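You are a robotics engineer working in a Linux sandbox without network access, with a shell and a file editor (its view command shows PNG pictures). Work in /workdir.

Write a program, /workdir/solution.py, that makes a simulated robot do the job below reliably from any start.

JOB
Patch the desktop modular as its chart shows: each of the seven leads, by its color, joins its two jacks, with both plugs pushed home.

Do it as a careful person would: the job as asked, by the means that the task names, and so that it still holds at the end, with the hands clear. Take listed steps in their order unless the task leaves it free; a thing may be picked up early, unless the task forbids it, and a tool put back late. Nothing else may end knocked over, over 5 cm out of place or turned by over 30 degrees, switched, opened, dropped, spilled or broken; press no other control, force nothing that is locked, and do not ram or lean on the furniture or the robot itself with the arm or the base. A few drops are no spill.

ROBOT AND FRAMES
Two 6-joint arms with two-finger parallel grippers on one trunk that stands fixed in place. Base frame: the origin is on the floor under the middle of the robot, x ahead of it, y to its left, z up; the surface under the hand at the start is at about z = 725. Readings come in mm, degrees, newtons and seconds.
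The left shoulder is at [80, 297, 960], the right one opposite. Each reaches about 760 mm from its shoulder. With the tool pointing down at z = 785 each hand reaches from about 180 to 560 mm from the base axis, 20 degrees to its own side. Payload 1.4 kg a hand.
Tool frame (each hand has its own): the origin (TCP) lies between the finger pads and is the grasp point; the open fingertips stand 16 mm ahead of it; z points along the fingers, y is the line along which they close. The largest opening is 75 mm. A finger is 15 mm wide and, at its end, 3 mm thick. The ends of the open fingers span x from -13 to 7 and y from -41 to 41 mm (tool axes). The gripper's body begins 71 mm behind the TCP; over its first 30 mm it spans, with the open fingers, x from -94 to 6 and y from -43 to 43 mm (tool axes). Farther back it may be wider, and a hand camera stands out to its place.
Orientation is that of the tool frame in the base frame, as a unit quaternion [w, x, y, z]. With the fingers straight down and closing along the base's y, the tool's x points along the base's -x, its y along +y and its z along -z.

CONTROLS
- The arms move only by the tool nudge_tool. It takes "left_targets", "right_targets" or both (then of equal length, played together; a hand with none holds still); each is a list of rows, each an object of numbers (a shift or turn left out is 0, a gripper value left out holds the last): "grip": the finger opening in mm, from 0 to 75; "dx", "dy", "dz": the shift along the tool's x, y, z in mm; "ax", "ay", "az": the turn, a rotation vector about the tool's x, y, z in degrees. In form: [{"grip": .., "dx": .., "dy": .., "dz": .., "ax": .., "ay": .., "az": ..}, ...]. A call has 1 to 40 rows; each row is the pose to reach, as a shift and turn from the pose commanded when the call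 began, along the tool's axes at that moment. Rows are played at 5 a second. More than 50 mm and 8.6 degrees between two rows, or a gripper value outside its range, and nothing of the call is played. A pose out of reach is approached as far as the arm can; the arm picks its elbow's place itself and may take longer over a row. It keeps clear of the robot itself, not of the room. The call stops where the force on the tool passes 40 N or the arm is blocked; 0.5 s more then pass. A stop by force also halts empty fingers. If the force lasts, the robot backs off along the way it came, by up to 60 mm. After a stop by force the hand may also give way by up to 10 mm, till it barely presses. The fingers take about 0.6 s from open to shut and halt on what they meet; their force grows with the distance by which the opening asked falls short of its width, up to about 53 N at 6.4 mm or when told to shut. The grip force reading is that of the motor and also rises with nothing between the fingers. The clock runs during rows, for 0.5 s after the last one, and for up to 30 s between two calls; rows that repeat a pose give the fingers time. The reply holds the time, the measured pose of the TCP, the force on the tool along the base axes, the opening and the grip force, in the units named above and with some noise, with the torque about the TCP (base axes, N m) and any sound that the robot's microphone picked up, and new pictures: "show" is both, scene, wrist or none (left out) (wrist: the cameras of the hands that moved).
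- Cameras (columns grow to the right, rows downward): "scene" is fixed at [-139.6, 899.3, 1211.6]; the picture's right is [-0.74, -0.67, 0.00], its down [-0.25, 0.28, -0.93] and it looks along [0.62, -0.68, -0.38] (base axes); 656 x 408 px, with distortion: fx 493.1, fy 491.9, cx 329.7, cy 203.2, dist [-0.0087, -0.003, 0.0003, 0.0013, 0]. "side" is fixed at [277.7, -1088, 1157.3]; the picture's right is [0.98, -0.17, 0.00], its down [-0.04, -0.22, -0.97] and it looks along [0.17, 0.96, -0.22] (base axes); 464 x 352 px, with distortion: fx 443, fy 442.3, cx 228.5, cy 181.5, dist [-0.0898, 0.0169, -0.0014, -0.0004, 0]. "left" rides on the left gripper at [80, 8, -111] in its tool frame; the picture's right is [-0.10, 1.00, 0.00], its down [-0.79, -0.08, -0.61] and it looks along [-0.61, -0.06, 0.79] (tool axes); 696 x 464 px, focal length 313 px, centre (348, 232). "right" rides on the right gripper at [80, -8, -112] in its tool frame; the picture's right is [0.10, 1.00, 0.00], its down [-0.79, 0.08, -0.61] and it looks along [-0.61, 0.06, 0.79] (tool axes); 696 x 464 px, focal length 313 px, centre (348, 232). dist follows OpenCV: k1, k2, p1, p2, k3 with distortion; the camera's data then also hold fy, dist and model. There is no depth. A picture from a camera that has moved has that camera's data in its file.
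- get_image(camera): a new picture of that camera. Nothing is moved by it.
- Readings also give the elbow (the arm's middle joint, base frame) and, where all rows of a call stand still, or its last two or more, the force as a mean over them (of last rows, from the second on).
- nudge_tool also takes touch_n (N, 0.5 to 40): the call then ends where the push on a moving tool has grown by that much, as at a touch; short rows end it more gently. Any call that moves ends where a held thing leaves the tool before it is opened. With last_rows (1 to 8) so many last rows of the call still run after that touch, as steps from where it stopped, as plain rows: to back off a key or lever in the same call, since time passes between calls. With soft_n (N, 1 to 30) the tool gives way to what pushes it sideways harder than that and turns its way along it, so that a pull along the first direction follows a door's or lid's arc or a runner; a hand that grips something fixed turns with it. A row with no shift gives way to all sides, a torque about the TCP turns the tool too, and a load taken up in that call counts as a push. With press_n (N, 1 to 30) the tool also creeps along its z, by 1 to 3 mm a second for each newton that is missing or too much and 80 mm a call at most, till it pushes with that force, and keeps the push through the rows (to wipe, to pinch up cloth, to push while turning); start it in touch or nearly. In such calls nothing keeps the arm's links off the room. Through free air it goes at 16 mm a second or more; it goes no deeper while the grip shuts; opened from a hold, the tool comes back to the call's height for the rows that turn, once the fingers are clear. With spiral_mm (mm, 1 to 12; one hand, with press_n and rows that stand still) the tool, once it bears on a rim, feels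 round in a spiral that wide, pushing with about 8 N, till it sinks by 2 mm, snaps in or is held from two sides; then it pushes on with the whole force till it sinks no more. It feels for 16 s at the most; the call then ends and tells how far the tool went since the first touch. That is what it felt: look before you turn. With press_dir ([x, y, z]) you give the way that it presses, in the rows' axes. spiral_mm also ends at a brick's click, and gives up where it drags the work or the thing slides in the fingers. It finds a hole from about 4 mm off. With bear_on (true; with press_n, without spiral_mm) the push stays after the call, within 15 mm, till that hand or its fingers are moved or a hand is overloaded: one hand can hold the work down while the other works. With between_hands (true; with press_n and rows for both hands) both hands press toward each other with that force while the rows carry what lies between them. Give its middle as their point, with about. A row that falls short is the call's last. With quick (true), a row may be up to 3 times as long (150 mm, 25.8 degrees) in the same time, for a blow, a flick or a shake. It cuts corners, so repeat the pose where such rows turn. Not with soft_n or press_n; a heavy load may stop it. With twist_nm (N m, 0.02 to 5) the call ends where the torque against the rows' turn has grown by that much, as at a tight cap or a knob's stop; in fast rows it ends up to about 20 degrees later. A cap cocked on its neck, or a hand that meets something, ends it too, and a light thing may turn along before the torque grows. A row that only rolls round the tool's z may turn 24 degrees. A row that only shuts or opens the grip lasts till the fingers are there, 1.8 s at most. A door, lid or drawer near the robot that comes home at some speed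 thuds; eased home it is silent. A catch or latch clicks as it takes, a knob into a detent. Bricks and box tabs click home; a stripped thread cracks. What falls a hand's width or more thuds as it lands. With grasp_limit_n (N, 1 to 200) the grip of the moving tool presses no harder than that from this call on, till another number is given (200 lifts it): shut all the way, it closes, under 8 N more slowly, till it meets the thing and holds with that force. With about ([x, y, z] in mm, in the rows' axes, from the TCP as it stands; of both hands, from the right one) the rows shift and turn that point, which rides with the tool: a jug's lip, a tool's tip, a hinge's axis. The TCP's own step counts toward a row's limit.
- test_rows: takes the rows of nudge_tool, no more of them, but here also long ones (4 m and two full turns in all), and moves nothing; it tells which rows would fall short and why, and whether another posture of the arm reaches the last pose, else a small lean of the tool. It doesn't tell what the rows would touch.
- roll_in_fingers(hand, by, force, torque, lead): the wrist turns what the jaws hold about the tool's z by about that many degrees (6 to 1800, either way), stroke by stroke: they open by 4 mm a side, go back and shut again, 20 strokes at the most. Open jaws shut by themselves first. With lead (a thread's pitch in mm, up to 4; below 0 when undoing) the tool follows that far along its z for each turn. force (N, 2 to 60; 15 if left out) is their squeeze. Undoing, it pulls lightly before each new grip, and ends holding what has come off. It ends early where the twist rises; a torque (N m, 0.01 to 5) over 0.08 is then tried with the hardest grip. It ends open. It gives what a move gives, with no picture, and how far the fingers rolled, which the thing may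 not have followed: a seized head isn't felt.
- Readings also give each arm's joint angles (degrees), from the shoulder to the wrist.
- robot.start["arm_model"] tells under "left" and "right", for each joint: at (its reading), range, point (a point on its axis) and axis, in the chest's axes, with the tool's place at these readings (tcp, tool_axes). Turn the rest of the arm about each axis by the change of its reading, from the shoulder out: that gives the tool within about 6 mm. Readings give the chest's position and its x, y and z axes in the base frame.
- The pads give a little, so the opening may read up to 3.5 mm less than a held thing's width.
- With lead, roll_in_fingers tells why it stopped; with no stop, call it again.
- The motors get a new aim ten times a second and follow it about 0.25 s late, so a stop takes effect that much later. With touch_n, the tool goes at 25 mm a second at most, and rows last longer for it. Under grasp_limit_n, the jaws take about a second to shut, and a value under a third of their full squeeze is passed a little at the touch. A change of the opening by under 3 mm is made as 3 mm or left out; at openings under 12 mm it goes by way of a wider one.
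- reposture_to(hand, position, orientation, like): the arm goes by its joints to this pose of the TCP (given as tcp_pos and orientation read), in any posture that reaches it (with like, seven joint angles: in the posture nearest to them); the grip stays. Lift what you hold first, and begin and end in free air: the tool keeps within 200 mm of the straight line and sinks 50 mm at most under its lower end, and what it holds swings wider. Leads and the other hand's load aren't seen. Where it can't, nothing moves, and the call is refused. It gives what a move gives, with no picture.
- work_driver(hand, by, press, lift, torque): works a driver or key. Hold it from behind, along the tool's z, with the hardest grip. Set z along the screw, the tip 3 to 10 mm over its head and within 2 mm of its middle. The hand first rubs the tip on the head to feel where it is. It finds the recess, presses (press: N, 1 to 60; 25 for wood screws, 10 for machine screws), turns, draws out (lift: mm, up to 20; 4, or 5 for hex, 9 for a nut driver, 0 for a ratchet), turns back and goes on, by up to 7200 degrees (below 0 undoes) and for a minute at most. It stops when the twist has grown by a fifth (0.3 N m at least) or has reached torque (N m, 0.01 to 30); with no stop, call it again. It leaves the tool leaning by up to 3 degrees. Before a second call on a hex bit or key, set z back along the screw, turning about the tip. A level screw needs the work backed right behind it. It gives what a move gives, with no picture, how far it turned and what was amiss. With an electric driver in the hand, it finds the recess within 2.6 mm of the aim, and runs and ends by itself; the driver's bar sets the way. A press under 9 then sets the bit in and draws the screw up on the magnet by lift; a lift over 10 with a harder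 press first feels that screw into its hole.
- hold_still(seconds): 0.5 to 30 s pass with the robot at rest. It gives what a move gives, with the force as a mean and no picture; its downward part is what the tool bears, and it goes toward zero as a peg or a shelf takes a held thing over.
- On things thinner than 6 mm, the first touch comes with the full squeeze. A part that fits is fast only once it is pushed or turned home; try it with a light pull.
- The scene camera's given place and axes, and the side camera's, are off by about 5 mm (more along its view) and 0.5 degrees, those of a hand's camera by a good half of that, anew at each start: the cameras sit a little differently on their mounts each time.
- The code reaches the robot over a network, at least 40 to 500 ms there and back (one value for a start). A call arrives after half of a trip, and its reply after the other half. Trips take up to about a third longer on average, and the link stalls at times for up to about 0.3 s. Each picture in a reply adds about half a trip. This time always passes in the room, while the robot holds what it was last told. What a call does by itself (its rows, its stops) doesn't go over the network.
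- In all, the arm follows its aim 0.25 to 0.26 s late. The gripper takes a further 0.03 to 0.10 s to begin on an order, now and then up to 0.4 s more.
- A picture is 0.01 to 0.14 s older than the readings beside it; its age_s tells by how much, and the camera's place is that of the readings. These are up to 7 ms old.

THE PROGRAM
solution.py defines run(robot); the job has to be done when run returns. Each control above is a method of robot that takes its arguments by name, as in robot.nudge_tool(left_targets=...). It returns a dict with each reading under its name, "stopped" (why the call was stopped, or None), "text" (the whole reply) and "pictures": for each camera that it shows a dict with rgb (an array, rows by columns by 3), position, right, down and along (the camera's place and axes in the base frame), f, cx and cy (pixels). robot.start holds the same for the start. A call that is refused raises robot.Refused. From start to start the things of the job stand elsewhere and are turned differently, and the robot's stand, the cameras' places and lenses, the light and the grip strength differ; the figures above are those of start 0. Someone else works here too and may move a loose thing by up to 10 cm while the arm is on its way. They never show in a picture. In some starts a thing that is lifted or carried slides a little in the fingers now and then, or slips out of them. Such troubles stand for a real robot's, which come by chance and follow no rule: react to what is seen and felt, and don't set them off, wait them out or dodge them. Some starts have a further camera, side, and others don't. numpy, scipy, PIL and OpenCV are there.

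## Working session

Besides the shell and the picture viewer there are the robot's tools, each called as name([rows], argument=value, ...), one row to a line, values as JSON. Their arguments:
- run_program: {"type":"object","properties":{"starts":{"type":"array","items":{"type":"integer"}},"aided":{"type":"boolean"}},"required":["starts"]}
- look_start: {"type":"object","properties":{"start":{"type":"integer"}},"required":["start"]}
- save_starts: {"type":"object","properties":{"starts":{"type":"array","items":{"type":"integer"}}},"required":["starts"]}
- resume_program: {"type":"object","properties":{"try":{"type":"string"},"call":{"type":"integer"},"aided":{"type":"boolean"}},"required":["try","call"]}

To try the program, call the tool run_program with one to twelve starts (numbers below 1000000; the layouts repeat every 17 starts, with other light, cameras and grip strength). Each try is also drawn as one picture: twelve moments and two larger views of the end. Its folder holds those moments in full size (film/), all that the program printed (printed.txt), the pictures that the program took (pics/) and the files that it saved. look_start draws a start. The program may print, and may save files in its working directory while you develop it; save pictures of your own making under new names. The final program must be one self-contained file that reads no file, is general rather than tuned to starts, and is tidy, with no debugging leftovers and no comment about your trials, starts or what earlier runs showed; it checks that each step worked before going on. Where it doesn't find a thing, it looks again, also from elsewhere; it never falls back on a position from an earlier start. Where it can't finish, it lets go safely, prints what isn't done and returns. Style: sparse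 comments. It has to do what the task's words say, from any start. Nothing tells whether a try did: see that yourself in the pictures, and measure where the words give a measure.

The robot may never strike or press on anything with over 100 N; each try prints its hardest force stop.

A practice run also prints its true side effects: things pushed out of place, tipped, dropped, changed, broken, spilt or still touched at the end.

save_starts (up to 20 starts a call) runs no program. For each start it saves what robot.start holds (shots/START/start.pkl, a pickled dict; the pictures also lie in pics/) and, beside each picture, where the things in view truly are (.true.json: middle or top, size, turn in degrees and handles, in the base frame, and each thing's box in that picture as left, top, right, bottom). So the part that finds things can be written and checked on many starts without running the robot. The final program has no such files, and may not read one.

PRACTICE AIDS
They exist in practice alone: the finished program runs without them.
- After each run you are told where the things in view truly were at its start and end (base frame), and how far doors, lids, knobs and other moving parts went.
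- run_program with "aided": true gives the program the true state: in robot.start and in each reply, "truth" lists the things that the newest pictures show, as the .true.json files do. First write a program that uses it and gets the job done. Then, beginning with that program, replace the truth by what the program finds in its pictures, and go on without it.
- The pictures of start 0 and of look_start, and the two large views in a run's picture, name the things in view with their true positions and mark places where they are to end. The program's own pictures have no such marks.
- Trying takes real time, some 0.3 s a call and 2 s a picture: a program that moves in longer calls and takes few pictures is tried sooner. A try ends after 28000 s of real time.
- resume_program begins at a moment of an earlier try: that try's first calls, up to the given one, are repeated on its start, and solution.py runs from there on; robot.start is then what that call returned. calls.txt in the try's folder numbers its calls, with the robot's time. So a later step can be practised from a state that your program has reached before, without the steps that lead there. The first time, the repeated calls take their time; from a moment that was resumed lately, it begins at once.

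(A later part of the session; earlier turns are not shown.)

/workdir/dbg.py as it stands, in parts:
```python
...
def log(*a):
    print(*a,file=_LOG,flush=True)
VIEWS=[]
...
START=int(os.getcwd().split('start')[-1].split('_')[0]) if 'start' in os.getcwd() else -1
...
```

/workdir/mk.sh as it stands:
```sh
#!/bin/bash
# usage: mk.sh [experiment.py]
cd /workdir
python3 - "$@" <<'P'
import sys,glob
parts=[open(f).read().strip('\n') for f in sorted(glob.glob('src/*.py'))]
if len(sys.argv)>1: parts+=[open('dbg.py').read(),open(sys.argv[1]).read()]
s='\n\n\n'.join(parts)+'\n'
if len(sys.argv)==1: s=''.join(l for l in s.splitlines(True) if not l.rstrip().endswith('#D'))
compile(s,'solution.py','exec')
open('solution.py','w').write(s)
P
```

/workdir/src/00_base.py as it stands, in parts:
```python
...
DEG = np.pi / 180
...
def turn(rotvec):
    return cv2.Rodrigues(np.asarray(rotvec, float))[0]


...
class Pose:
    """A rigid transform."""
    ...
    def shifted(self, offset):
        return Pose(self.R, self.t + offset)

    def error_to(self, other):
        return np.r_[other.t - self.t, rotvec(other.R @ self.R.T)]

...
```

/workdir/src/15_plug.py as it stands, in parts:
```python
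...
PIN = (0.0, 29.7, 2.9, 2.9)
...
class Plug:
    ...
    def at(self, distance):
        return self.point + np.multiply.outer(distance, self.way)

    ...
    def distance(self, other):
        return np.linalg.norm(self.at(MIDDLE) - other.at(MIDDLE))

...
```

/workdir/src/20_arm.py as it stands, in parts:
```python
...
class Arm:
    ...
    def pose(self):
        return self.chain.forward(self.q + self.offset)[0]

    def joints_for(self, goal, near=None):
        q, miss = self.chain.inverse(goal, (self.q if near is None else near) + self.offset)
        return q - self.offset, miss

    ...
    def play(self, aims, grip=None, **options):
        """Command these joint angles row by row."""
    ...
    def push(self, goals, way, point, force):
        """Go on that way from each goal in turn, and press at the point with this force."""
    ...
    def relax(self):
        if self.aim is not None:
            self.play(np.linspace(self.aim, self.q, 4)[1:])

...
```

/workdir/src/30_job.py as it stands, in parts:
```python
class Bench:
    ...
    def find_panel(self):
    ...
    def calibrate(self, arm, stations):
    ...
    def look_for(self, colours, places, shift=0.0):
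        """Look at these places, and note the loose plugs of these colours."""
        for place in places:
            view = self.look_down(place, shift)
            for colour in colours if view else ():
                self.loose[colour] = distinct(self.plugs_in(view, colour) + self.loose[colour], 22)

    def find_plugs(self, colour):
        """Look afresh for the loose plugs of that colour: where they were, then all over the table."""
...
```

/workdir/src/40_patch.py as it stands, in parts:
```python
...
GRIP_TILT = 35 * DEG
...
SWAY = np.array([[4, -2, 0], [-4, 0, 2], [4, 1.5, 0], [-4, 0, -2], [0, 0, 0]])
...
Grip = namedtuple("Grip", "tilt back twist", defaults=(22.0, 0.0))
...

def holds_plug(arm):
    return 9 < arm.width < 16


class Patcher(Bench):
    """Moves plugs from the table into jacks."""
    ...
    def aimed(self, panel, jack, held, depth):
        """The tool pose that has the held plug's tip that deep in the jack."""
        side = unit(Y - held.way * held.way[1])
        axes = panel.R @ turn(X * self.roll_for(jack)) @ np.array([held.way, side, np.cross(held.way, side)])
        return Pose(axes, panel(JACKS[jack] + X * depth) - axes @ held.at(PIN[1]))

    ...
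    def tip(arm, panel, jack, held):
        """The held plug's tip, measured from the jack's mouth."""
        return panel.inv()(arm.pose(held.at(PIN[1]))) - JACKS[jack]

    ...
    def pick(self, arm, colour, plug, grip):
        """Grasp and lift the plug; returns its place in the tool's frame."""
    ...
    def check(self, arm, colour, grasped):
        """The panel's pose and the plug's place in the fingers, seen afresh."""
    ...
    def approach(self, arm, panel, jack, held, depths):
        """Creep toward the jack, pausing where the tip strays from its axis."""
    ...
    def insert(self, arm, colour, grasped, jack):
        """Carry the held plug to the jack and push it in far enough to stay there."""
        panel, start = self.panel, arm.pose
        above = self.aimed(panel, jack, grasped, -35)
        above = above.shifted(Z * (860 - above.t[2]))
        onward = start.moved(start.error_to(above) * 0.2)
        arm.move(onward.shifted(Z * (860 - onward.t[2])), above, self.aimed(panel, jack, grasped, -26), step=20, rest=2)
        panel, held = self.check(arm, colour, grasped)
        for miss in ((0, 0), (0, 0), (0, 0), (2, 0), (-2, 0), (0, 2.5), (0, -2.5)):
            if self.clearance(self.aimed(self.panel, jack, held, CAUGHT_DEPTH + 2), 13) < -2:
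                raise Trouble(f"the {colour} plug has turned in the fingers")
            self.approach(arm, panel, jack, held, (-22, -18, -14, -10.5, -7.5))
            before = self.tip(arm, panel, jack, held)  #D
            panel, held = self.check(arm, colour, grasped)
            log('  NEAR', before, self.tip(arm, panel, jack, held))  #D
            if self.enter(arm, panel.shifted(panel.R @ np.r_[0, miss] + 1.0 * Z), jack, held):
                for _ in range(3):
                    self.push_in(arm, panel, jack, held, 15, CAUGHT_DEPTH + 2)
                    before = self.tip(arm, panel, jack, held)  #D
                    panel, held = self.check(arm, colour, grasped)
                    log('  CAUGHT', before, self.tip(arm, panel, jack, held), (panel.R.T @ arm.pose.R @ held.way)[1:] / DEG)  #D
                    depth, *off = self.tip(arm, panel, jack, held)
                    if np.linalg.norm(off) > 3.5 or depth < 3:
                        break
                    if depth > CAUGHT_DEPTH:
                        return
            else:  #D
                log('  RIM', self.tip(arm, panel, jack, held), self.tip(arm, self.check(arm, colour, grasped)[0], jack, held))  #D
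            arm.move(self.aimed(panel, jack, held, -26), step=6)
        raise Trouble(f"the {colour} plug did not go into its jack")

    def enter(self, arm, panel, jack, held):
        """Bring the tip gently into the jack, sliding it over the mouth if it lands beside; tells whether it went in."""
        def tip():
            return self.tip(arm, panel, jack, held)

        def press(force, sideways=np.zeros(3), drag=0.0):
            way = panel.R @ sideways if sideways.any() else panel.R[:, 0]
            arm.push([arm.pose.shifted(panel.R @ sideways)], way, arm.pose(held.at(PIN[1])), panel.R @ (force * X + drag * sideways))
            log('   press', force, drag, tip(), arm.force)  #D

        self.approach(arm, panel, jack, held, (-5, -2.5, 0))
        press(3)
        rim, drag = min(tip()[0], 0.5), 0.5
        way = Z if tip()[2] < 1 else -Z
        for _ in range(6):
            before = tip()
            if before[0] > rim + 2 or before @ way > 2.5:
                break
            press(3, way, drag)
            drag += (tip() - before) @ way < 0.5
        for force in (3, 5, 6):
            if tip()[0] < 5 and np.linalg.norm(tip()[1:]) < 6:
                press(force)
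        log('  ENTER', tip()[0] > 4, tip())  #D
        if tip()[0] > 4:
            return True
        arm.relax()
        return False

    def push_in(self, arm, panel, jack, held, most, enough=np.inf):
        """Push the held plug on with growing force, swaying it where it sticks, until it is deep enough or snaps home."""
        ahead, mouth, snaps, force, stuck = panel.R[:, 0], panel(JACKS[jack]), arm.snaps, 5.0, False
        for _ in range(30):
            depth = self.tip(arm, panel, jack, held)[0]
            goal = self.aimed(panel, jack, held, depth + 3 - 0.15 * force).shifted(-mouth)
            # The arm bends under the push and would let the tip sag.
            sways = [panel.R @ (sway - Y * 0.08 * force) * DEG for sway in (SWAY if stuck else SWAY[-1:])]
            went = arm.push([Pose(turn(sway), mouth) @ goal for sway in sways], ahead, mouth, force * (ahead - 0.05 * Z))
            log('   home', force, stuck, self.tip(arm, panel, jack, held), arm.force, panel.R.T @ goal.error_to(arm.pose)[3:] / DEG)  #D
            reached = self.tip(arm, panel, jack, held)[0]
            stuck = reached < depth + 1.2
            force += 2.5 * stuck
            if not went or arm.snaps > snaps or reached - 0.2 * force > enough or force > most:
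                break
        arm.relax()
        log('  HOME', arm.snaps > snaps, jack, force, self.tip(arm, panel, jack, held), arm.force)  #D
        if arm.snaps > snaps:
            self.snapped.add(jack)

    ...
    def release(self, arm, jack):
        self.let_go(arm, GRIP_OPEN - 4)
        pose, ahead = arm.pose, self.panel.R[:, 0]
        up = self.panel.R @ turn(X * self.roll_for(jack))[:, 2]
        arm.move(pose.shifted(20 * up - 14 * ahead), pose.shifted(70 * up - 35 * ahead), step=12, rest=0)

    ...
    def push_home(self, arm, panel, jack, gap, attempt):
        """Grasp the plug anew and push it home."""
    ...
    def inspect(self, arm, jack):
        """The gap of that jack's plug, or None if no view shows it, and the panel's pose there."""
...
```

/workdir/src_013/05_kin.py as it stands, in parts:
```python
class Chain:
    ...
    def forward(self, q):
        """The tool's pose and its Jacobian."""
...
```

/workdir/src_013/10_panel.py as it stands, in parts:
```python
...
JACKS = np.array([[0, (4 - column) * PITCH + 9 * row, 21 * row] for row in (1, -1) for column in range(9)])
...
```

```bash
cd /workdir && for s in 101 114 116; do grep -h -B7 -A2 "force on" runs/015_start$s/log.txt | grep -v "local\|GAP\|^--" | cut -c1-200 | head -26; echo; done
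```

```text
   home 5.0 False [17.28  1.99 -1.11] [-9.3  1.6  3.8] [0.17 0.   0.1 ]
   home 7.5 True [18.9   0.58 -1.04] [-13.7   2.4   8.4] [-0.96  0.26 -0.34]
   home 7.5 False [18.92  0.37 -1.14] [-15.4   3.    8.2] [-0.8   0.27 -0.39]
   home 10.0 True [19.72  0.81 -1.06] [-17.9   3.6   9.7] [-0.74  0.18 -0.23]
   home 12.5 True [20.73  1.88 -0.73] [-19.1   3.4  11. ] [-0.86  0.11 -0.28]
   home 15.0 True [21.77  2.34 -0.43] [-22.8   3.9  12.6] [-0.84 -0.13 -0.01]
   home 17.5 True [22.56  2.2   0.49] [-20.5   3.3   9. ] [-0.71 -0.38  0.05]
   !! 1237.2 left [484.6 206.8 816.9] [-2.1 -0.9  2.8] ['stopped in row 9 (left hand): the force on the tool passed its limit at 46 N (the readings are from after the stop); the commanded pose is now 
   home 20.0 True [21.48  0.67 -0.98] [-2.1 -0.9  2.8] [-1.26 -0.08 -0.48]
  HOME False 1 22.5 [21.    0.03 -1.41] [-1.8  0.4  0.3]

  regrasp 12.7 [ 0.41 -0.28  0.6 ] [-2.7  0.2  0.7]
   home 5.0 False [17.96  1.39 -0.07] [-11.7  -0.2   6. ] [ 0.13 -0.06  0.05]
   home 7.5 True [19.86  0.06 -0.04] [-14.7   1.2   8.4] [-0.71 -0.12 -0.37]
   home 7.5 False [20.08  0.61 -0.23] [-16.4   0.5   9.4] [-0.71 -0.13 -0.11]
   home 10.0 True [20.67  0.35  0.05] [-21.6   2.   13.2] [-0.87 -0.12 -0.32]
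   home 12.5 True [21.72  0.43  0.47] [-21.8   1.8  14.9] [-0.98 -0.27 -0.38]
   home 15.0 True [22.68  0.5   1.09] [-24.1   1.2  12.4] [-1.04 -0.53 -0.28]
   !! 570.2 left [444.8 273.8 815.1] [-4.3 -0.6  5.5] ['stopped in row 5 (left hand): the force on the tool passed its limit at 46 N (the readings are from after the stop); the commanded pose is now t
   home 17.5 True [20.76  0.75 -0.36] [-4.3 -0.6  5.5] [ 0.29 -0.59  0.51]
  HOME False 2 20.0 [20.55  0.66 -0.47] [-3.8  0.6  3.8]
PATCH 1147 white 6 right [ -83.25 -291.47  -37.97] -31 [20, 20, 20, 20] roll 0
   cand 118 white [ -87.06 -311.98  -36.99] -27 b1.0 c1.0 p0.9 f1.0 r0.9 t1.0 0.85 True
   cand 118 white [-113.77 -296.5   -38.4 ] 154 b1.0 c0.5 p0.0 f0.8 r1.0 t0.6 -0.82 True
   cand 118 white [ -89.71 -293.53  -36.67] -32 b1.0 c1.0 p0.4 f1.0 r0.9 t0.9 0.52 True
   cand 118 white [-112.23 -277.13  -36.21] 148 b1.0 c0.7 p0.3 f0.0 r1.0 t0.6 -0.52 True
 hover 118 white [ -89.71 -293.53  -36.67] yaw -32.3 pitch 0.1 moved [-6.31 -2.48  1.3 ] ease 44.377487763255075
  above [-1.63 -0.96 -7.51] [0.2 0.5 5.6]
   !! 1162.3 right [ 393.8 -104.1  755.3] [-0.6  0.1  2.2] ['stopped in row 2 (right hand): the force on the tool passed its limit at 40 N (the readings are from after the stop); the commanded pose is
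  down [-5.6  -5.28  1.39] [-0.6  0.1  2.2]
  closed 12.2 [-5.   -4.86  1.33] [-0.5  0.5  0. ]
  regrasp 12.5 [-0.65 -0.75  0.56] [2.5 0.4 1.2]
   home 5.0 False [17.36  3.4  -0.53] [-16.5   0.6  11.1] [ 0.67 -0.1  -0.02]
   home 5.0 False [17.45  3.39 -0.63] [-18.8   1.7  12.3] [ 0.72 -0.11 -0.12]
   home 7.5 True [18.41  2.43 -2.14] [-16.6   3.1  14.3] [-0.73  0.88 -0.94]
   home 10.0 True [19.13  2.66 -1.82] [-20.    3.7  15.4] [-1.05  0.85 -0.82]
   home 12.5 True [19.85  2.83 -1.65] [-22.9   4.   17.4] [-1.05  0.75 -0.81]

   home 5.0 False [17.84  0.98  0.49] [-11.    1.3   4.8] [ 0.06 -0.26 -0.  ]
   home 7.5 True [18.99 -0.79 -0.89] [-11.2   1.6   7.9] [-1.1   0.7  -0.97]
   home 10.0 True [19.9   0.65 -0.41] [-12.6   2.3   7.8] [-0.79  0.6  -0.56]
   home 12.5 True [20.7   0.62 -0.05] [-15.3   2.    7.9] [-1.04  0.48 -0.81]
   home 15.0 True [21.41  1.28  0.31] [-16.7   2.2   8.4] [-1.03  0.34 -0.56]
   home 17.5 True [22.32  1.23  0.58] [-16.9   2.4   7.5] [-0.78  0.24 -0.3 ]
   home 20.0 True [23.32  1.35  0.72] [-23.7   2.3   9.8] [-0.98  0.23 -0.41]
   !! 433.4 left [458.2 226.8 757.5] [-4.9  0.2  4.9] ['stopped in row 5 (left hand): the force on the tool passed its limit at 46 N (the readings are from after the stop); the commanded pose is now t
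   home 22.5 True [20.34  0.79 -0.79] [-4.9  0.2  4.9] [0.16 0.36 0.31]
  HOME False 11 25.0 [19.84  0.38 -1.32] [-2.7  0.3  3.6]
   home 12.5 False [23.34  0.48 -0.67] [-20.2   2.2  11.3] [-0.52  0.08 -0.52]
   home 15.0 True [24.74  0.5  -0.14] [-17.9   1.9   8.3] [-0.52 -0.02 -0.52]
   home 15.0 False [24.85  0.7  -0.27] [-19.9   1.3   9.5] [-0.37 -0.02 -0.31]
   home 17.5 True [26.94  0.69  0.5 ] [-19.2   1.8   7.4] [-1.07 -0.18 -0.43]
   home 17.5 False [27.04  0.6   0.4 ] [-24.    2.4   9.4] [-1.01 -0.18 -0.53]
   home 20.0 True [31.65  0.55  1.63] [-17.8   1.2   4.1] [-1.31 -0.69 -0.43]
   home 20.0 False [32.76  0.82  1.52] [-20.5   1.6   5.5] [-1.26 -0.69 -0.28]
   !! 478.0 left [468.2 226.6 756.6] [-4.  -0.4  4.9] ['heard: snap', 'stopped in row 5 (left hand): the force on the tool passed its limit at 46 N (the readings are from after the stop); the commande
   home 22.5 True [30.82  0.05 -0.58] [-4.  -0.4  4.9] [ 0.23 -0.78  0.25]
  HOME True 11 25.0 [30.41 -0.26 -0.9 ] [-2.8  0.5  5.3]
  regrasp 12.6 [-0.43 -0.31 -0.91] [ 0.9 -0.4 -0.1]
   home 5.0 False [17.68  0.39  0.03] [-14.5   0.7   9.4] [-0.01 -0.2   0.06]
   home 5.0 False [17.77  0.24 -0.17] [-15.7   1.    9.2] [-0.04 -0.11 -0.1 ]
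   home 7.5 True [18.84 -1.04 -1.21] [-15.1   2.3   9.9] [-0.82  0.3  -0.56]
   home 10.0 True [19.94 -0.08 -0.9 ] [-19.2   2.1  11.7] [-0.96  0.04 -0.52]
   home 12.5 True [20.74  0.35 -0.55] [-20.7   1.6  10.6] [-0.96 -0.27 -0.52]
```

```bash
cd /workdir && cat > t32.py <<'E'
import re,glob,sys,numpy as np,collections
np.set_printoptions(precision=1,suppress=True,linewidth=200)
def vec(l): return [np.array(x.split(),float) for x in re.findall(r'\[([-0-9. e+]+)\]',l)]
R=[]
for f in sorted(glob.glob(f'runs/{sys.argv[1]}*/log.txt')):
    cur=None
    for l in open(f):
        w=l.split()
        if l.startswith('PATCH'): side=w[4][0]; k=0
        if l.startswith('  regrasp'): cur=[]; err=vec(l)[0]; k+=1
        if l.startswith('   home') and cur is not None: cur.append((float(w[1]),w[2]=='True',*vec(l)))
        if l.startswith('  HOME') and cur is not None:
            sw=[c for c in cur if c[1]]
            if k==1 and sw and cur[0][2][0]<22: R.append((w[1]=='True',float(w[3]),int(w[2]),side,f[14:17],err,cur[0][2],sw[0][2],sw[0][3],sw[0][4]))
            cur=None
def grp(r): return 'bad' if not r[0] or r[1]>19 else 'mid' if r[1]>13 else 'good'
for g in('good','mid','bad'):
  for row in (0,1):
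    S=[r for r in R if grp(r)==g and r[2]//9==row]
    if S: print(g,'row',row,len(S),*[np.mean([r[i] for r in S],0) for i in range(5,10)],'sd',*[np.std([r[i] for r in S],0) for i in (7,8)],sorted(r[2] for r in S))
E
python3 t32.py 015
```

```text
good row 0 22 [-0.2  0.4  0.1] [18.3 -0.  -0.3] [22.  -0.6  0.1] [-11.5   2.2   5.8] [-1.4 -0.3 -0.7] sd [1.4 1.9 0.8] [2.6 1.4 2.4] [0, 0, 2, 2, 3, 3, 3, 3, 5, 5, 5, 5, 5, 5, 6, 6, 6, 6, 6, 6, 6, 6]
good row 1 46 [-0.3  0.   0.3] [18.4  0.4 -0.1] [22.3 -0.1  0.1] [-10.4   2.8   4.6] [-1.   0.1 -0.7] sd [1.9 1.8 0.8] [2.8 1.7 2.2] [9, 9, 9, 11, 11, 12, 12, 12, 12, 12, 12, 12, 12, 13, 13, 13, 14, 14, 14, 14, 14, 14, 14, 14, 15, 15, 15, 15, 15, 15, 16, 16, 16, 16, 16, 16, 16, 16, 17, 17, 17, 17, 17, 17, 17, 17]
mid row 0 8 [-0.4  0.   0.2] [17.7  0.3  0.1] [19.7  0.1 -0. ] [-15.6   1.1   7.6] [-0.7 -0.  -0.5] sd [0.7 1.1 0.5] [2.5 1.1 2.3] [0, 1, 1, 1, 3, 3, 3, 5]
mid row 1 6 [-0.8  0.4 -0.5] [17.9  0.7  0.1] [20.2 -0.1 -0.2] [-12.2   1.8   5.6] [-0.7  0.4 -0.7] sd [0.6 0.5 0.4] [1.7 1.9 2.1] [9, 11, 11, 13, 15, 15]
bad row 0 18 [-0.6 -0.2 -0.6] [17.   0.2  0.1] [18.5 -0.4 -0.5] [-16.5   1.3  10.2] [-0.9  0.1 -0.4] sd [2.4 1.  0.8] [3.  1.2 2.5] [0, 0, 0, 0, 0, 1, 1, 1, 1, 1, 2, 2, 2, 2, 2, 2, 3, 5]
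bad row 1 12 [-0.  -0.3 -0. ] [17.8  0.6  0.1] [19.2 -0.3 -0.9] [-13.9   1.9   9.9] [-0.8  0.6 -0.9] sd [1.5 1.3 0.8] [4.3 0.9 3.7] [9, 9, 9, 9, 11, 11, 11, 11, 13, 13, 13, 13]
```

```bash
cd /workdir && python3 - <<'E'
p='src/40_patch.py'; s=open(p).read()
a=s.index("    def enter("); b=s.index("    def push_in(")
s=s[:a]+'''    def enter(self, arm, panel, jack, held):
        """Set the tip gently on the jack and sway it into the mouth; tells whether it went in."""
        ahead, mouth = panel.R[:, 0], panel(JACKS[jack])
        self.approach(arm, panel, jack, held, (-5, -2.5, 0))
        log('  TOUCH', self.tip(arm, panel, jack, held))  #D
        arm.push([arm.pose], ahead, arm.pose(held.at(PIN[1])), 3 * ahead)
        for force in (3, 4, 5, None):
            depth, *off = self.tip(arm, panel, jack, held)
            log('   press', force, self.tip(arm, panel, jack, held), arm.force)  #D
            if depth > 4.5 or np.linalg.norm(off) > 5 or not force:
                break
            goal = self.aimed(panel, jack, held, max(depth, 0) + 0.5)
            arm.push([swayed(goal, mouth, panel.R @ sway) for sway in SWAY], ahead, mouth, force * ahead)
        log('  ENTER', depth > 3.5 and np.linalg.norm(off) < 5, self.tip(arm, panel, jack, held))  #D
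        return depth > 3.5 and np.linalg.norm(off) < 5

'''+s[b:]
s=s.replace('''def holds_plug(arm):''','''def swayed(pose, pivot, degrees):
    return Pose(turn(degrees * DEG), pivot) @ pose.shifted(-pivot)


def holds_plug(arm):''')
s=s.replace('''            goal = self.aimed(panel, jack, held, depth + 3 - 0.15 * force).shifted(-mouth)
            # The arm bends under the push and would let the tip sag.
            sways = [panel.R @ (sway - Y * 0.08 * force) * DEG for sway in (SWAY if stuck else SWAY[-1:])]
            went = arm.push([Pose(turn(sway), mouth) @ goal for sway in sways], ahead, mouth, force * (ahead - 0.05 * Z))
''','''            goal = self.aimed(panel, jack, held, depth + 3 - 0.15 * force)
            # The arm bends under the push and would let the tip sag.
            sways = [panel.R @ (sway - Y * 0.08 * force) for sway in (SWAY if stuck else SWAY[-1:])]
            went = arm.push([swayed(goal, mouth, sway) for sway in sways], ahead, mouth, force * (ahead - 0.05 * Z))
''')
s=s.replace("for miss in ((0, 0), (0, 0), (0, 0), (2, 0), (-2, 0), (0, 2.5), (0, -2.5)):","for miss in ((0, 0), (0, 0), (0, 1.5), (2, 0), (-2, 0), (0, -2), (0, 3)):")
s=s.replace("panel.shifted(panel.R @ np.r_[0, miss] + 1.0 * Z)","panel.shifted(panel.R @ np.r_[0, miss] + 0.4 * Z)")
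s=s.replace('''            else:  #D
                log('  RIM', self.tip(arm, panel, jack, held), self.tip(arm, self.check(arm, colour, grasped)[0], jack, held))  #D
''','''            arm.relax()
''')
open(p,'w').write(s)
E
cat > e15.py <<'E'
def aim_of(arm,goal,way,point,force):
    q = arm.joints_for(goal)[0]
    onward = arm.joints_for(goal.shifted(3 * way), q)[0] - q
    wrench = np.r_[force, np.cross(point - goal.t, force)]
    spring = arm.chain.forward(q + arm.offset)[1].T @ wrench / arm.STIFFNESS
    spring *= min(1, arm.MOST_LAG / (np.abs(spring).max() + 1e-9))
    return q + arm.PLAY * np.clip(onward / (0.1 * DEG), -1, 1) + spring
NAME=['cur']
_push_in=Patcher.push_in
def push_in(self,arm,panel,jack,held,most,enough=np.inf):
    if most<20: return _push_in(self,arm,panel,jack,held,most,enough)
    name=NAME[0]; most=17.5; top=0
    ahead, mouth, snaps, force, stuck = panel.R[:, 0], panel(JACKS[jack]), arm.snaps, 5.0, False
    first=self.tip(arm, panel, jack, held)[0]
    for _ in range(30):
        depth = self.tip(arm, panel, jack, held)[0]
        goal = self.aimed(panel, jack, held, depth + (3 - 0.15 * force if name not in('nokin','nokinup') or not stuck else 0))
        sw=SWAY*([1,2,1] if name=='pitch' else 1)
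        up=dict(up15=[.15]*5,up35=[.35]*5,nokinup=[.15]*5,alt=[.5,.25,.0,.25,.1]).get(name,[-.05]*5)
        rows=list(zip(sw,up)) if stuck else [(sw[-1],up[-1])]
        aims=[]
        for s,u in rows: aims+=[aim_of(arm,swayed(goal,mouth,panel.R@(s-Y*.08*force)),ahead,mouth,force*(ahead+u*Z))]*2
        went=arm.play(aims)
        log('   home', force, stuck, self.tip(arm, panel, jack, held), arm.force, panel.R.T @ goal.error_to(arm.pose)[3:] / DEG)
        top=max(top,np.linalg.norm(arm.force))
        reached = self.tip(arm, panel, jack, held)[0]
        if not went or arm.snaps>snaps: break
        stuck = reached < depth + 1.2
        force += 2.5 * stuck
        if force > most: break
    arm.relax()
    log('TRIAL',name,jack,arm.snaps>snaps,force,went,round(top),round(first,1))
    for force in (5,7,9,11,13,15,17,19):
        d=self.tip(arm,panel,jack,held)[0]
        if d<17.5-.15*force+1: break
        for _ in range(3):
            g=self.aimed(panel,jack,held,d-1.5)
            arm.push([swayed(g,mouth,panel.R@s) for s in SWAY[[0,1,4]]*[1,.3,.3]],-ahead,mouth,-force*ahead)
            e=self.tip(arm,panel,jack,held)[0]
            log('   pull',force,self.tip(arm,panel,jack,held),arm.force)
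            if e>d-1.2 or e<18: break
            d=e
    arm.relax()
Patcher.push_in=push_in
def run(robot):
    J=Patcher(robot); rng=np.random.default_rng(START)
    try:
        J.find_panel()
        J.calibrate(J.left, [(170, 170, 900, -25, 35), (100, 190, 860, 0, 25, 15), (90, 60, 850, 10, 45),(90, -120, 850, 0, 30, -15), (170, -150, 900, 20, 35)])
        J.look_for(['orange'],[J.panel([-115,170,0])])
        arm=J.left
        for jack in [(11,0),(9,2),(13,1)][START%3]:
            plug=min(J.find_plugs('orange'),key=lambda p:abs(p.yaw))
            J.insert(arm,'orange',J.pick(arm,'orange',plug,Grip(GRIP_TILT)),jack)
            J.loose['orange']=[p for p in J.loose['orange'] if p.distance(plug)>20]
            J.seated[jack]='orange'; J.release(arm,jack)
            for name in [*rng.permutation(['cur','up15','up35','nokin','nokinup','alt','pitch']),*rng.permutation(['cur','up15','up35','nokin','nokinup','alt','pitch'])]:
                NAME[0]=name
                gap,panel=J.inspect(arm,jack)
                J.push_home(arm,panel,jack,12 if gap is None else gap,0)
    except Exception: log(traceback.format_exc()); print('crash')
E
./mk.sh e15.py
```

```text
(no output)
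```

run_program(starts=[114,115,116,101,111,112])

```text
start 114: the program ran to its end; ended at 431 s after 247 calls; force stops 0; side effects: none; picture: runs/017_start114/film.png
truly, at the start (base frame, mm): red synth lead middle [285.0, 570.0, 740.0]; red synth plug middle [409.0, 589.0, 744.0], turned -90.0 degrees; red synth plug middle [409.0, 551.0, 744.0], turned -90.0 degrees; orange synth lead middle [284.0, 348.0, 740.0]; orange synth plug middle [408.0, 366.0, 744.0], turned -90.0 degrees; orange synth plug middle [408.0, 330.0, 744.0], turned -90.0 degrees; yellow synth lead middle [276.0, -204.0, 740.0]; yellow synth plug middle [399.0, -182.0, 744.0], turned -88.0 degrees; yellow synth plug middle [400.0, -219.0, 744.0], turned -88.0 degrees; green synth lead middle [284.0, 422.0, 740.0]; green synth plug middle [408.0, 440.0, 744.0], turned -90.0 degrees; green synth plug middle [408.0, 404.0, 744.0], turned -90.0 degrees; blue synth lead middle [285.0, 496.0, 740.0]; blue synth plug middle [409.0, 515.0, 744.0], turned -90.0 degrees; blue synth plug middle [409.0, 477.0, 744.0], turned -90.0 degrees; purple synth lead middle [271.0, -57.0, 740.0]
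truly, at the end (base frame, mm): red synth lead middle [285.0, 570.0, 740.0]; red synth plug middle [409.0, 589.0, 744.0], turned -90.0 degrees; red synth plug middle [409.0, 551.0, 744.0], turned -90.0 degrees; orange synth lead middle [311.0, 278.0, 733.0]; orange synth plug middle [411.0, 365.0, 744.0], turned -66.0 degrees; orange synth plug middle [447.0, 256.0, 732.0], turned -88.0 degrees; yellow synth lead middle [276.0, -204.0, 740.0]; yellow synth plug middle [399.0, -182.0, 744.0], turned -88.0 degrees; yellow synth plug middle [400.0, -219.0, 744.0], turned -88.0 degrees; green synth lead middle [284.0, 422.0, 740.0]; green synth plug middle [408.0, 440.0, 744.0], turned -90.0 degrees; green synth plug middle [408.0, 404.0, 744.0], turned -90.0 degrees; blue synth lead middle [285.0, 496.0, 740.0]; blue synth plug middle [409.0, 515.0, 744.0], turned -90.0 degrees; blue synth plug middle [409.0, 477.0, 744.0], turned -90.0 degrees; purple synth lead middle [271.0, -57.0, 740.0]
crash

start 115: the program ran to its end; ended at 1419 s after 747 calls; force stops 0; side effects: none; picture: runs/017_start115/film.png
truly, at the start (base frame, mm): red synth lead middle [288.0, 571.0, 740.0]; red synth plug middle [412.0, 589.0, 744.0], turned -90.0 degrees; red synth plug middle [412.0, 552.0, 744.0], turned -90.0 degrees; orange synth lead middle [288.0, 349.0, 740.0]; orange synth plug middle [412.0, 367.0, 744.0], turned -90.0 degrees; orange synth plug middle [412.0, 330.0, 744.0], turned -90.0 degrees; yellow synth lead middle [280.0, -192.0, 740.0]; yellow synth plug middle [404.0, -170.0, 744.0], turned -88.0 degrees; yellow synth plug middle [405.0, -206.0, 744.0], turned -88.0 degrees; green synth lead middle [288.0, 423.0, 740.0];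 green synth plug middle [412.0, 441.0, 744.0], turned -90.0 degrees; green synth plug middle [412.0, 404.0, 744.0], turned -90.0 degrees; blue synth lead middle [288.0, 497.0, 740.0]; blue synth plug middle [412.0, 515.0, 744.0], turned -90.0 degrees; blue synth plug middle [412.0, 478.0, 744.0], turned -90.0 degrees; purple synth lead middle [275.0, -44.0, 740.0]
truly, at the end (base frame, mm): red synth lead middle [288.0, 571.0, 740.0]; red synth plug middle [412.0, 589.0, 744.0], turned -90.0 degrees; red synth plug middle [412.0, 552.0, 744.0], turned -90.0 degrees; orange synth lead middle [351.0, 273.0, 756.0]; orange synth plug middle [466.0, 254.0, 800.0], turned -85.0 degrees; orange synth plug middle [458.0, 332.0, 759.0], turned -85.0 degrees; yellow synth lead middle [280.0, -192.0, 740.0]; yellow synth plug middle [404.0, -170.0, 744.0], turned -88.0 degrees; yellow synth plug middle [405.0, -206.0, 744.0], turned -88.0 degrees; green synth lead middle [288.0, 423.0, 740.0]; green synth plug middle [412.0, 441.0, 744.0], turned -90.0 degrees; green synth plug middle [412.0, 404.0, 744.0], turned -90.0 degrees; blue synth lead middle [288.0, 497.0, 740.0]; blue synth plug middle [412.0, 515.0, 744.0], turned -90.0 degrees; blue synth plug middle [412.0, 478.0, 744.0], turned -90.0 degrees; purple synth lead middle [275.0, -44.0, 740.0]

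start 116: the program ran to its end; ended at 630 s after 349 calls; force stops 0; side effects: none; picture: runs/017_start116/film.png
truly, at the start (base frame, mm): red synth lead middle [285.0, 570.0, 740.0]; red synth plug middle [409.0, 581.0, 744.0], turned -94.0 degrees; red synth plug middle [407.0, 544.0, 744.0], turned -94.0 degrees; orange synth lead middle [271.0, 349.0, 740.0]; orange synth plug middle [395.0, 359.0, 744.0], turned -94.0 degrees; orange synth plug middle [393.0, 322.0, 744.0], turned -94.0 degrees; yellow synth lead middle [283.0, -183.0, 740.0]; yellow synth plug middle [407.0, -167.0, 744.0], turned -91.0 degrees; yellow synth plug middle [406.0, -204.0, 744.0], turned -91.0 degrees; green synth lead middle [275.0, 422.0, 740.0]; green synth plug middle [400.0, 433.0, 744.0], turned -94.0 degrees; green synth plug middle [398.0, 396.0, 744.0], turned -94.0 degrees; blue synth lead middle [280.0, 496.0, 740.0]; blue synth plug middle [405.0, 507.0, 744.0], turned -94.0 degrees; blue synth plug middle [402.0, 470.0, 744.0], turned -94.0 degrees; purple synth lead middle [286.0, -35.0, 740.0]
truly, at the end (base frame, mm): red synth lead middle [285.0, 570.0, 740.0]; red synth plug middle [409.0, 581.0, 744.0], turned -94.0 degrees; red synth plug middle [407.0, 544.0, 744.0], turned -94.0 degrees; orange synth lead middle [325.0, 218.0, 731.0]; orange synth plug middle [399.0, 361.0, 744.0], turned -38.0 degrees; orange synth plug middle [454.0, 126.0, 732.0], turned -112.0 degrees; yellow synth lead middle [283.0, -183.0, 740.0]; yellow synth plug middle [407.0, -167.0, 744.0], turned -91.0 degrees; yellow synth plug middle [406.0, -204.0, 744.0], turned -91.0 degrees; green synth lead middle [275.0, 422.0, 740.0]; green synth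 plug middle [400.0, 433.0, 744.0], turned -94.0 degrees; green synth plug middle [398.0, 396.0, 744.0], turned -94.0 degrees; blue synth lead middle [280.0, 496.0, 740.0]; blue synth plug middle [405.0, 507.0, 744.0], turned -94.0 degrees; blue synth plug middle [402.0, 470.0, 744.0], turned -94.0 degrees; purple synth lead middle [286.0, -35.0, 740.0]
crash

start 101: the program ran to its end; ended at 1445 s after 849 calls; force stops 3, the hardest at 42 N; side effects: none; picture: runs/017_start101/film.png
truly, at the start (base frame, mm): red synth lead middle [281.0, 467.0, 740.0]; red synth plug middle [405.0, 488.0, 744.0], turned -89.0 degrees; red synth plug middle [405.0, 450.0, 744.0], turned -89.0 degrees; orange synth lead middle [285.0, 245.0, 740.0]; orange synth plug middle [408.0, 265.0, 744.0], turned -89.0 degrees; orange synth plug middle [409.0, 229.0, 744.0], turned -89.0 degrees; yellow synth lead middle [268.0, -294.0, 740.0]; yellow synth plug middle [392.0, -273.0, 744.0], turned -89.0 degrees; yellow synth plug middle [392.0, -310.0, 744.0], turned -89.0 degrees; green synth lead middle [283.0, 319.0, 740.0]; green synth plug middle [407.0, 339.0, 744.0], turned -89.0 degrees; green synth plug middle [408.0, 303.0, 744.0], turned -89.0 degrees; blue synth lead middle [282.0, 393.0, 740.0]; blue synth plug middle [406.0, 414.0, 744.0], turned -89.0 degrees; blue synth plug middle [407.0, 376.0, 744.0], turned -89.0 degrees; purple synth lead middle [266.0, -146.0, 740.0]
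truly, at the end (base frame, mm): red synth lead middle [281.0, 467.0, 740.0]; red synth plug middle [405.0, 488.0, 744.0], turned -89.0 degrees; red synth plug middle [405.0, 450.0, 744.0], turned -89.0 degrees; orange synth lead middle [369.0, 178.0, 769.0]; orange synth plug middle [409.0, 272.0, 744.0], turned -59.0 degrees; orange synth plug middle [508.0, 212.0, 800.0], turned -96.0 degrees; yellow synth lead middle [268.0, -294.0, 740.0]; yellow synth plug middle [392.0, -273.0, 744.0], turned -89.0 degrees; yellow synth plug middle [392.0, -310.0, 744.0], turned -89.0 degrees; green synth lead middle [283.0, 319.0, 740.0]; green synth plug middle [407.0, 339.0, 744.0], turned -89.0 degrees; green synth plug middle [408.0, 303.0, 744.0], turned -89.0 degrees; blue synth lead middle [282.0, 393.0, 740.0]; blue synth plug middle [406.0, 414.0, 744.0], turned -89.0 degrees; blue synth plug middle [407.0, 376.0, 744.0], turned -89.0 degrees; purple synth lead middle [266.0, -146.0, 740.0]

start 111: the program ran to its end; ended at 1609 s after 847 calls; force stops 0; side effects: none; picture: runs/017_start111/film.png
truly, at the start (base frame, mm): red synth lead middle [284.0, 530.0, 740.0]; red synth plug middle [408.0, 550.0, 744.0], turned -89.0 degrees; red synth plug middle [408.0, 513.0, 744.0], turned -89.0 degrees; orange synth lead middle [288.0, 308.0, 740.0]; orange synth plug middle [412.0, 328.0, 744.0], turned -89.0 degrees; orange synth plug middle [413.0, 291.0, 744.0], turned -89.0 degrees; yellow synth lead middle [279.0, -253.0, 740.0]; yellow synth plug middle [403.0, -232.0, 744.0], turned -89.0 degrees; yellow synth plug middle [404.0, -269.0, 744.0], turned -89.0 degrees; green synth lead middle [287.0, 382.0, 740.0]; green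 synth plug middle [411.0, 402.0, 744.0], turned -89.0 degrees; green synth plug middle [411.0, 365.0, 744.0], turned -89.0 degrees; blue synth lead middle [286.0, 455.0, 740.0]; blue synth plug middle [409.0, 476.0, 744.0], turned -89.0 degrees; blue synth plug middle [410.0, 439.0, 744.0], turned -89.0 degrees; purple synth lead middle [276.0, -105.0, 740.0]
truly, at the end (base frame, mm): red synth lead middle [284.0, 530.0, 740.0]; red synth plug middle [408.0, 550.0, 744.0], turned -89.0 degrees; red synth plug middle [408.0, 513.0, 744.0], turned -89.0 degrees; orange synth lead middle [366.0, 267.0, 759.0]; orange synth plug middle [486.0, 308.0, 800.0], turned -93.0 degrees; orange synth plug middle [482.0, 194.0, 758.0], turned -94.0 degrees; yellow synth lead middle [279.0, -253.0, 740.0]; yellow synth plug middle [403.0, -232.0, 744.0], turned -89.0 degrees; yellow synth plug middle [404.0, -269.0, 744.0], turned -89.0 degrees; green synth lead middle [287.0, 382.0, 740.0]; green synth plug middle [411.0, 402.0, 744.0], turned -89.0 degrees; green synth plug middle [411.0, 365.0, 744.0], turned -89.0 degrees; blue synth lead middle [286.0, 455.0, 740.0]; blue synth plug middle [409.0, 476.0, 744.0], turned -89.0 degrees; blue synth plug middle [410.0, 439.0, 744.0], turned -89.0 degrees; purple synth lead middle [276.0, -105.0, 740.0]

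start 112: the program ran to its end; ended at 1573 s after 897 calls; force stops 0; side effects: none; picture: runs/017_start112/film.png
truly, at the start (base frame, mm): red synth lead middle [270.0, 611.0, 740.0]; red synth plug middle [393.0, 634.0, 744.0], turned -88.0 degrees; red synth plug middle [394.0, 597.0, 744.0], turned -88.0 degrees; orange synth lead middle [277.0, 389.0, 740.0]; orange synth plug middle [400.0, 412.0, 744.0], turned -88.0 degrees; orange synth plug middle [401.0, 375.0, 744.0], turned -88.0 degrees; yellow synth lead middle [279.0, -133.0, 740.0]; yellow synth plug middle [404.0, -115.0, 744.0], turned -90.0 degrees; yellow synth plug middle [403.0, -152.0, 744.0], turned -90.0 degrees; green synth lead middle [274.0, 463.0, 740.0]; green synth plug middle [398.0, 486.0, 744.0], turned -88.0 degrees; green synth plug middle [399.0, 449.0, 744.0], turned -88.0 degrees; blue synth lead middle [272.0, 537.0, 740.0]; blue synth plug middle [395.0, 560.0, 744.0], turned -88.0 degrees; blue synth plug middle [397.0, 523.0, 744.0], turned -88.0 degrees; purple synth lead middle [281.0, 15.0, 740.0]
truly, at the end (base frame, mm): red synth lead middle [270.0, 611.0, 740.0]; red synth plug middle [393.0, 634.0, 744.0], turned -88.0 degrees; red synth plug middle [394.0, 597.0, 744.0], turned -88.0 degrees; orange synth lead middle [364.0, 316.0, 755.0]; orange synth plug middle [476.0, 285.0, 801.0], turned -92.0 degrees; orange synth plug middle [475.0, 362.0, 759.0], turned -92.0 degrees; yellow synth lead middle [279.0, -133.0, 740.0]; yellow synth plug middle [404.0, -115.0, 744.0], turned -90.0 degrees; yellow synth plug middle [403.0, -152.0, 744.0], turned -90.0 degrees; green synth lead middle [274.0, 463.0, 740.0]; green synth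 plug middle [398.0, 486.0, 744.0], turned -88.0 degrees; green synth plug middle [399.0, 449.0, 744.0], turned -88.0 degrees; blue synth lead middle [272.0, 537.0, 740.0]; blue synth plug middle [395.0, 560.0, 744.0], turned -88.0 degrees; blue synth plug middle [397.0, 523.0, 744.0], turned -88.0 degrees; purple synth lead middle [281.0, 15.0, 740.0]
```

```bash
cd /workdir; cat > t33.py <<'E'
import glob,sys,collections
T=collections.defaultdict(lambda:collections.defaultdict(list))
for f in sorted(glob.glob(f'runs/{sys.argv[1]}*/log.txt')):
    for l in open(f):
        if l.startswith('TRIAL'):
            _,name,jack,snap,force,went,top,first=l.split()
            if float(first)<21: T[name][f[14:17]+'j'+jack].append(('%.0f'%float(force) if snap=='True' else 'X')+'/'+top+('' if went=='True' else '!'))
            else: T[name][f[14:17]+'j'+jack].append('-')
keys=sorted({k for d in T.values() for k in d}); print(' '*8+''.join(k.ljust(14) for k in keys))
for name,d in T.items(): print(name.ljust(8)+''.join(' '.join(d[k]).ljust(14) for k in keys))
E
python3 t33.py 017; tail -3 runs/017_start114/log.txt runs/017_start116/log.txt | cut -c1-200; grep -h "ENTER\|CAUGHT" runs/017*/log.txt | cut -c1-100
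```

```text
        101j1         101j13        111j0         111j11        112j2         112j9         114j11        115j2         115j9         116j13        
alt     X/23 X/24     10/15 X/25    15/26 X/31    X/22 X/20     X/29 X/25     X/28 X/28     10/12         X/22 X/23     X/27 X/29     X/20 X/21     
up15    X/27 X/21!    X/24          X/31 X/27     X/23 X/23     X/30 X/30     X/30 X/27     X/22          X/22 X/23     X/27 X/29     X/22          
cur     X/25! X/30    X/25 X/13!    X/30 X/29     X/24 X/20     X/29 X/29     X/30 X/30     X/25 X/21     X/21 X/22     X/27 X/28     X/23 X/22     
nokinup X/27 X/25     X/25          X/26 X/29     X/20! X/22    X/25 X/28     X/28 X/27     X/26          X/21 X/23     X/25 X/29     12/17 X/22    
pitch   10/17 15/20   X/23 X/24     12/22 X/30    10/17 X/23    10/22 X/32    15/28 X/31    X/27 X/16     X/25 X/21     10/19 X/28    X/24          
nokin   X/26 X/25     X/22 X/26     X/31 X/29     X/23 X/21     X/27 X/28     X/30 X/30     X/23          X/27 X/21     X/27 X/25     X/21 X/21     
up35    X/21! X/25!   X/25 X/25     X/30 X/30     X/23! X/21!   X/31 X/30     X/24! X/29    X/25          18/23! X/25   X/19! X/30    X/20          
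  ENTER True [ 8.28 -1.48 -2.09]
  CAUGHT [19.06  0.57 -0.69] [18.14  0.02  0.31] [-0.75  1.44]
  ENTER True [10.34 -1.62  0.7 ]
  CAUGHT [18.3   0.33 -0.49] [18.04  0.37 -0.16] [-0.39  0.4 ]
  ENTER True [ 7.64 -2.16 -2.72]
  CAUGHT [ 8.69 -0.63 -4.95] [8.81 0.02 0.44] [-1.04  2.97]
  CAUGHT [15.89 -1.59 -1.28] [15.46  0.07  0.05] [-0.42 -0.16]
  ENTER True [9.01 0.82 0.  ]
  CAUGHT [15.68  1.45  0.07] [15.93 -0.11  0.17] [-0.19 -0.17]
  ENTER True [ 8.28 -0.36 -0.3 ]
  CAUGHT [15.96 -0.21 -1.05] [15.58 -0.02  0.22] [0.12 0.9 ]
  ENTER True [10.24  0.46 -0.15]
  CAUGHT [18.48  0.7   0.05] [18.15 -0.09 -0.03] [-0.5  -0.16]
  ENTER True [ 9.61 -1.81  0.48]
  CAUGHT [17.59 -1.14 -0.86] [17.19  0.06  0.41] [-0.64  0.14]
  ENTER True [7.69 0.18 0.91]
  CAUGHT [15.87  0.6   0.51] [15.98  0.35  0.33] [-0.34 -0.26]
  ENTER True [ 9.87 -1.41 -1.24]
  CAUGHT [11.56 -0.35 -3.66] [10.94 -0.06  0.21] [-1.29  2.62]
  CAUGHT [15.83  0.22  0.02] [15.49  0.03 -0.54] [-1.03 -0.92]
  ENTER True [ 6.8  -2.23 -1.72]
  CAUGHT [10.07 -0.14 -3.76] [ 9.92 -0.14 -0.21] [-1.6   2.27]
  CAUGHT [15.04 -0.66 -1.31] [15.49 -0.25 -2.13] [-1.01 -2.44]tail: option used in invalid context -- 3
```

```bash
cd /workdir && for s in 101 111 112 114 115 116; do grep "TRIAL" runs/017_start$s/log.txt | awk '{printf "%s:%s%s ", $2, $3, ($4=="True"?"=S"$5:"")}'; echo; done; for s in 114 116; do tail -n 2 runs/017_start$s/log.txt | cut -c1-200; done;  grep -v "cand\|creep\|fit\|held" runs/017_start115/log.txt | sed -n '/CAUGHT/,$p' | head -42 | cut -c1-150
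```

```text
alt:13=S10.0 up15:13 cur:13 nokinup:13 pitch:13 nokin:13 up35:13 nokin:13 up35:13 pitch:13 alt:13 cur:13 pitch:1=S10.0 up35:1 alt:1 nokin:1 up15:1 nokinup:1 cur:1 up15:1 nokin:1 up35:1 cur:1 pitch:1=S15.0 nokinup:1 alt:1 
pitch:11=S10.0 cur:11 alt:11 up15:11 nokinup:11 up35:11 nokin:11 up15:11 up35:11 cur:11 pitch:11 alt:11 nokin:11 nokinup:11 alt:0=S15.0 up15:0 nokin:0 cur:0 pitch:0=S12.5 up35:0 nokinup:0 nokin:0 up35:0 up15:0 pitch:0 cur:0 alt:0 nokinup:0 
nokin:9 up35:9 up15:9 pitch:9=S15.0 alt:9 nokinup:9 cur:9 nokinup:9 up35:9 nokin:9 up15:9 pitch:9 cur:9 alt:9 pitch:2=S10.0 cur:2 nokin:2 nokinup:2 up15:2 alt:2 up35:2 pitch:2 nokinup:2 up15:2 nokin:2 up35:2 cur:2 alt:2 
alt:11=S10.0 up15:11 nokinup:11 pitch:11 nokin:11 up35:11 cur:11 cur:11 pitch:11 
pitch:9=S10.0 alt:9 up15:9 cur:9 nokin:9 nokinup:9 up35:9 up15:9 up35:9 pitch:9 alt:9 nokinup:9 nokin:9 cur:9 nokin:2 up35:2=S17.5 up15:2 pitch:2 alt:2 cur:2 nokinup:2 up35:2 nokin:2 pitch:2 nokinup:2 alt:2 cur:2 up15:2 
nokinup:13=S12.5 pitch:13 up35:13 alt:13 cur:13 nokin:13 up15:13 nokinup:13 alt:13 cur:13 nokin:13 
<run_path>.Trouble: the orange plug has come out of its jack

<run_path>.Trouble: the orange plug has come out of its jack

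  CAUGHT [15.87  0.6   0.51] [15.98  0.35  0.33] [-0.34 -0.26]
  local True [0.09 0.33 0.35]
 GAP 13 orange 9 [-13.18   0.19   0.26] b1.0 c0.9 p0.2 f1.0 r0.9 t1.0 False
  regrasp 12.2 [-0.84  0.08  0.08] [-2.9  0.1  1.7]
   home 5.0 False [17.42  1.4  -0.15] [-11.2  -1.3   6.3] [ 0.04 -0.04  0.26]
   home 7.5 True [19.64  0.67 -1.44] [-12.2   0.1  10.5] [-0.64  1.35 -0.54]
   home 7.5 False [19.72  0.74 -1.51] [-14.   -0.5  12.2] [-0.5   1.25 -0.34]
   home 10.0 True [28.91  0.77  0.55] [-6.   0.2  3.3] [-0.83  0.13 -0.21]
   !! 107.3 left [453.5 328.8 752.8] [-12.5  -0.1   4.9] ['heard: snap']
   home 10.0 False [29.7   0.85  0.64] [-12.5  -0.1   4.9] [-0.74 -0.02 -0.15]
TRIAL pitch 9 True 10.0 True 19 16.5
   pull 5 [23.98  0.84 -0.79] [5.8 2.  0.5]
   pull 5 [21.07  1.03 -0.9 ] [ 7.5  1.1 -0.6]
   pull 5 [19.36  1.21 -0.73] [10.5  2.5 -1.5]
   pull 7 [11.35  1.18 -1.25] [3.8 0.4 1.6]
  local True [-0.19  0.95  0.44]
 GAP 14 orange 9 [-17.64  -0.13   0.17] b1.0 c1.0 p0.4 f1.0 r0.9 t0.7 False
  regrasp 12.6 [-1.44 -0.71 -0.48] [-3.5 -0.4  3.2]
   home 5.0 False [16.1   0.53  0.31] [-7.6 -0.6  3.7] [-0.27 -0.25  0.11]
   home 5.0 False [16.58  0.12  0.13] [-12.7  -1.4   8. ] [-0.13 -0.26  0.06]
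   home 7.5 True [18.54 -0.68 -1.28] [-15.3  -1.2  10.2] [-1.07  0.42 -0.74]
   home 7.5 False [18.63 -0.59 -1.25] [-17.4  -0.3   9.3] [-0.88  0.31 -0.63]
   home 10.0 True [19.53 -0.79 -1.27] [-17.4  -0.2  10.6] [-0.88  0.41 -0.63]
   home 12.5 True [20.51 -0.97 -0.96] [-20.8  -0.7  11.3] [-0.84  0.16 -0.73]
   home 15.0 True [21.5  -1.11 -0.53] [-20.9  -0.9  10.3] [-0.94  0.05 -0.78]
   home 17.5 True [22.49 -1.07  0.14] [-24.7  -1.3  10.3] [-0.9  -0.1  -0.62]
TRIAL alt 9 False 20.0 True 27 12.1
   pull 5 [13.57 -0.49 -0.65] [5.2 1.6 0.2]
  local True [-0.01  0.68  0.12]
 GAP 15 orange 9 [-15.2   -0.23   0.14] b1.0 c1.0 p0.4 f1.0 r0.8 t0.9 False
  regrasp 12.6 [ 0.25 -0.1   0.16] [-2.   0.1 -0.2]
   home 5.0 False [16.45  0.39  0.13] [-12.1  -1.8   6.6] [ 0.01 -0.1  -0.05]
   home 5.0 False [16.74  0.26  0.13] [-13.4  -0.1   6.7] [ 0.   -0.1  -0.05]
   home 7.5 True [18.51  0.04 -1.48] [-14.5   1.2   9.1] [-0.71  0.64 -0.32]
   home 7.5 False [18.51  0.09 -1.57] [-15.7  -1.7   9.9] [-0.61  0.63 -0.27]
   home 10.0 True [19.47 -0.1  -1.44] [-19.5   0.   10.7] [-0.63  0.12 -0.26]
   home 12.5 True [20.39 -0.07 -1.25] [-21.8  -0.1  10.6] [-0.82  0.13 -0.36]
   home 15.0 True [21.3   0.09 -0.86] [-24.2  -0.7  10.3] [-0.97  0.13 -0.31]
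   home 17.5 True [22.17 -0.09 -0.63] [-24.7  -0.8  10.8] [-0.74 -0.13 -0.3 ]
TRIAL up15 9 False 20.0 True 27 14.5
   pull 5 [14.47  0.49 -0.1 ] [5.9 1.4 0.1]
  local True [0.17 0.77 0.66]
```

```bash
cd /workdir && python3 - <<'E'
s=open('e15.py').read()
a=s.index("    name=NAME[0]"); b=s.index("    for force in (5,7,9,11")
s=s[:a]+'''    rng=np.random.default_rng(len(VIEWS)+START); ahead, mouth, snaps = panel.R[:, 0], panel(JACKS[jack]), arm.snaps
    tip=lambda:self.tip(arm, panel, jack, held)
    first=tip()[0]
    def go(sway,force,rows=2):
        goal=swayed(self.aimed(panel, jack, held, tip()[0] + 1.5),mouth,panel.R@sway)
        went=arm.push([goal]*rows,ahead,mouth,force*(ahead-.05*Z))
        log('   home',sway,force,tip(),arm.force,panel.R.T @ self.aimed(panel,jack,held,0).error_to(arm.pose)[3:] / DEG)
        return went
    for f in (5,5,8,8): go(np.zeros(3),f,1)
    freed='none'
    if tip()[0]>23: freed='free'
    else:
        for amp in (2,4,6,8):
            for k in rng.permutation(4):
                sway=np.array([(0,1,0),(0,-1,0),(0,0,1),(0,0,-1)][k])*amp*[1,1,.75]
                d=tip()[0]; went=go(sway,8); a=tip()[0]
                if went and a<24: went=go(np.zeros(3),8)
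                if tip()[0]>23.5: freed=['p+','p-','y+','y-'][k]+str(amp)+('' if a>23.5 else 'back'); break
                if not went: freed='stop'; break
            if freed!='none': break
    arm.relax()
    log('TRIAL',freed,jack,round(first,1),round(tip()[0],1))
'''+s[b:]
s=s.replace("for name in [*rng.permutation(['cur','up15','up35','nokin','nokinup','alt','pitch']),*rng.permutation(['cur','up15','up35','nokin','nokinup','alt','pitch'])]:","for name in range(7):")
s=s.replace("for force in (5,7,9,11,13,15,17,19):","for force in (5,5,6,7,9,11,13,15,17,19):").replace("if e>d-1.2 or e<18: break","if e>d-1.2 or e<21: break")
s=s.replace("[(11,0),(9,2),(13,1)][START%3]","[(11,0),(9,2),(13,1),(12,4)][START%4]")
open('e16.py','w').write(s)
E
./mk.sh e16.py
```

```text
(no output)
```

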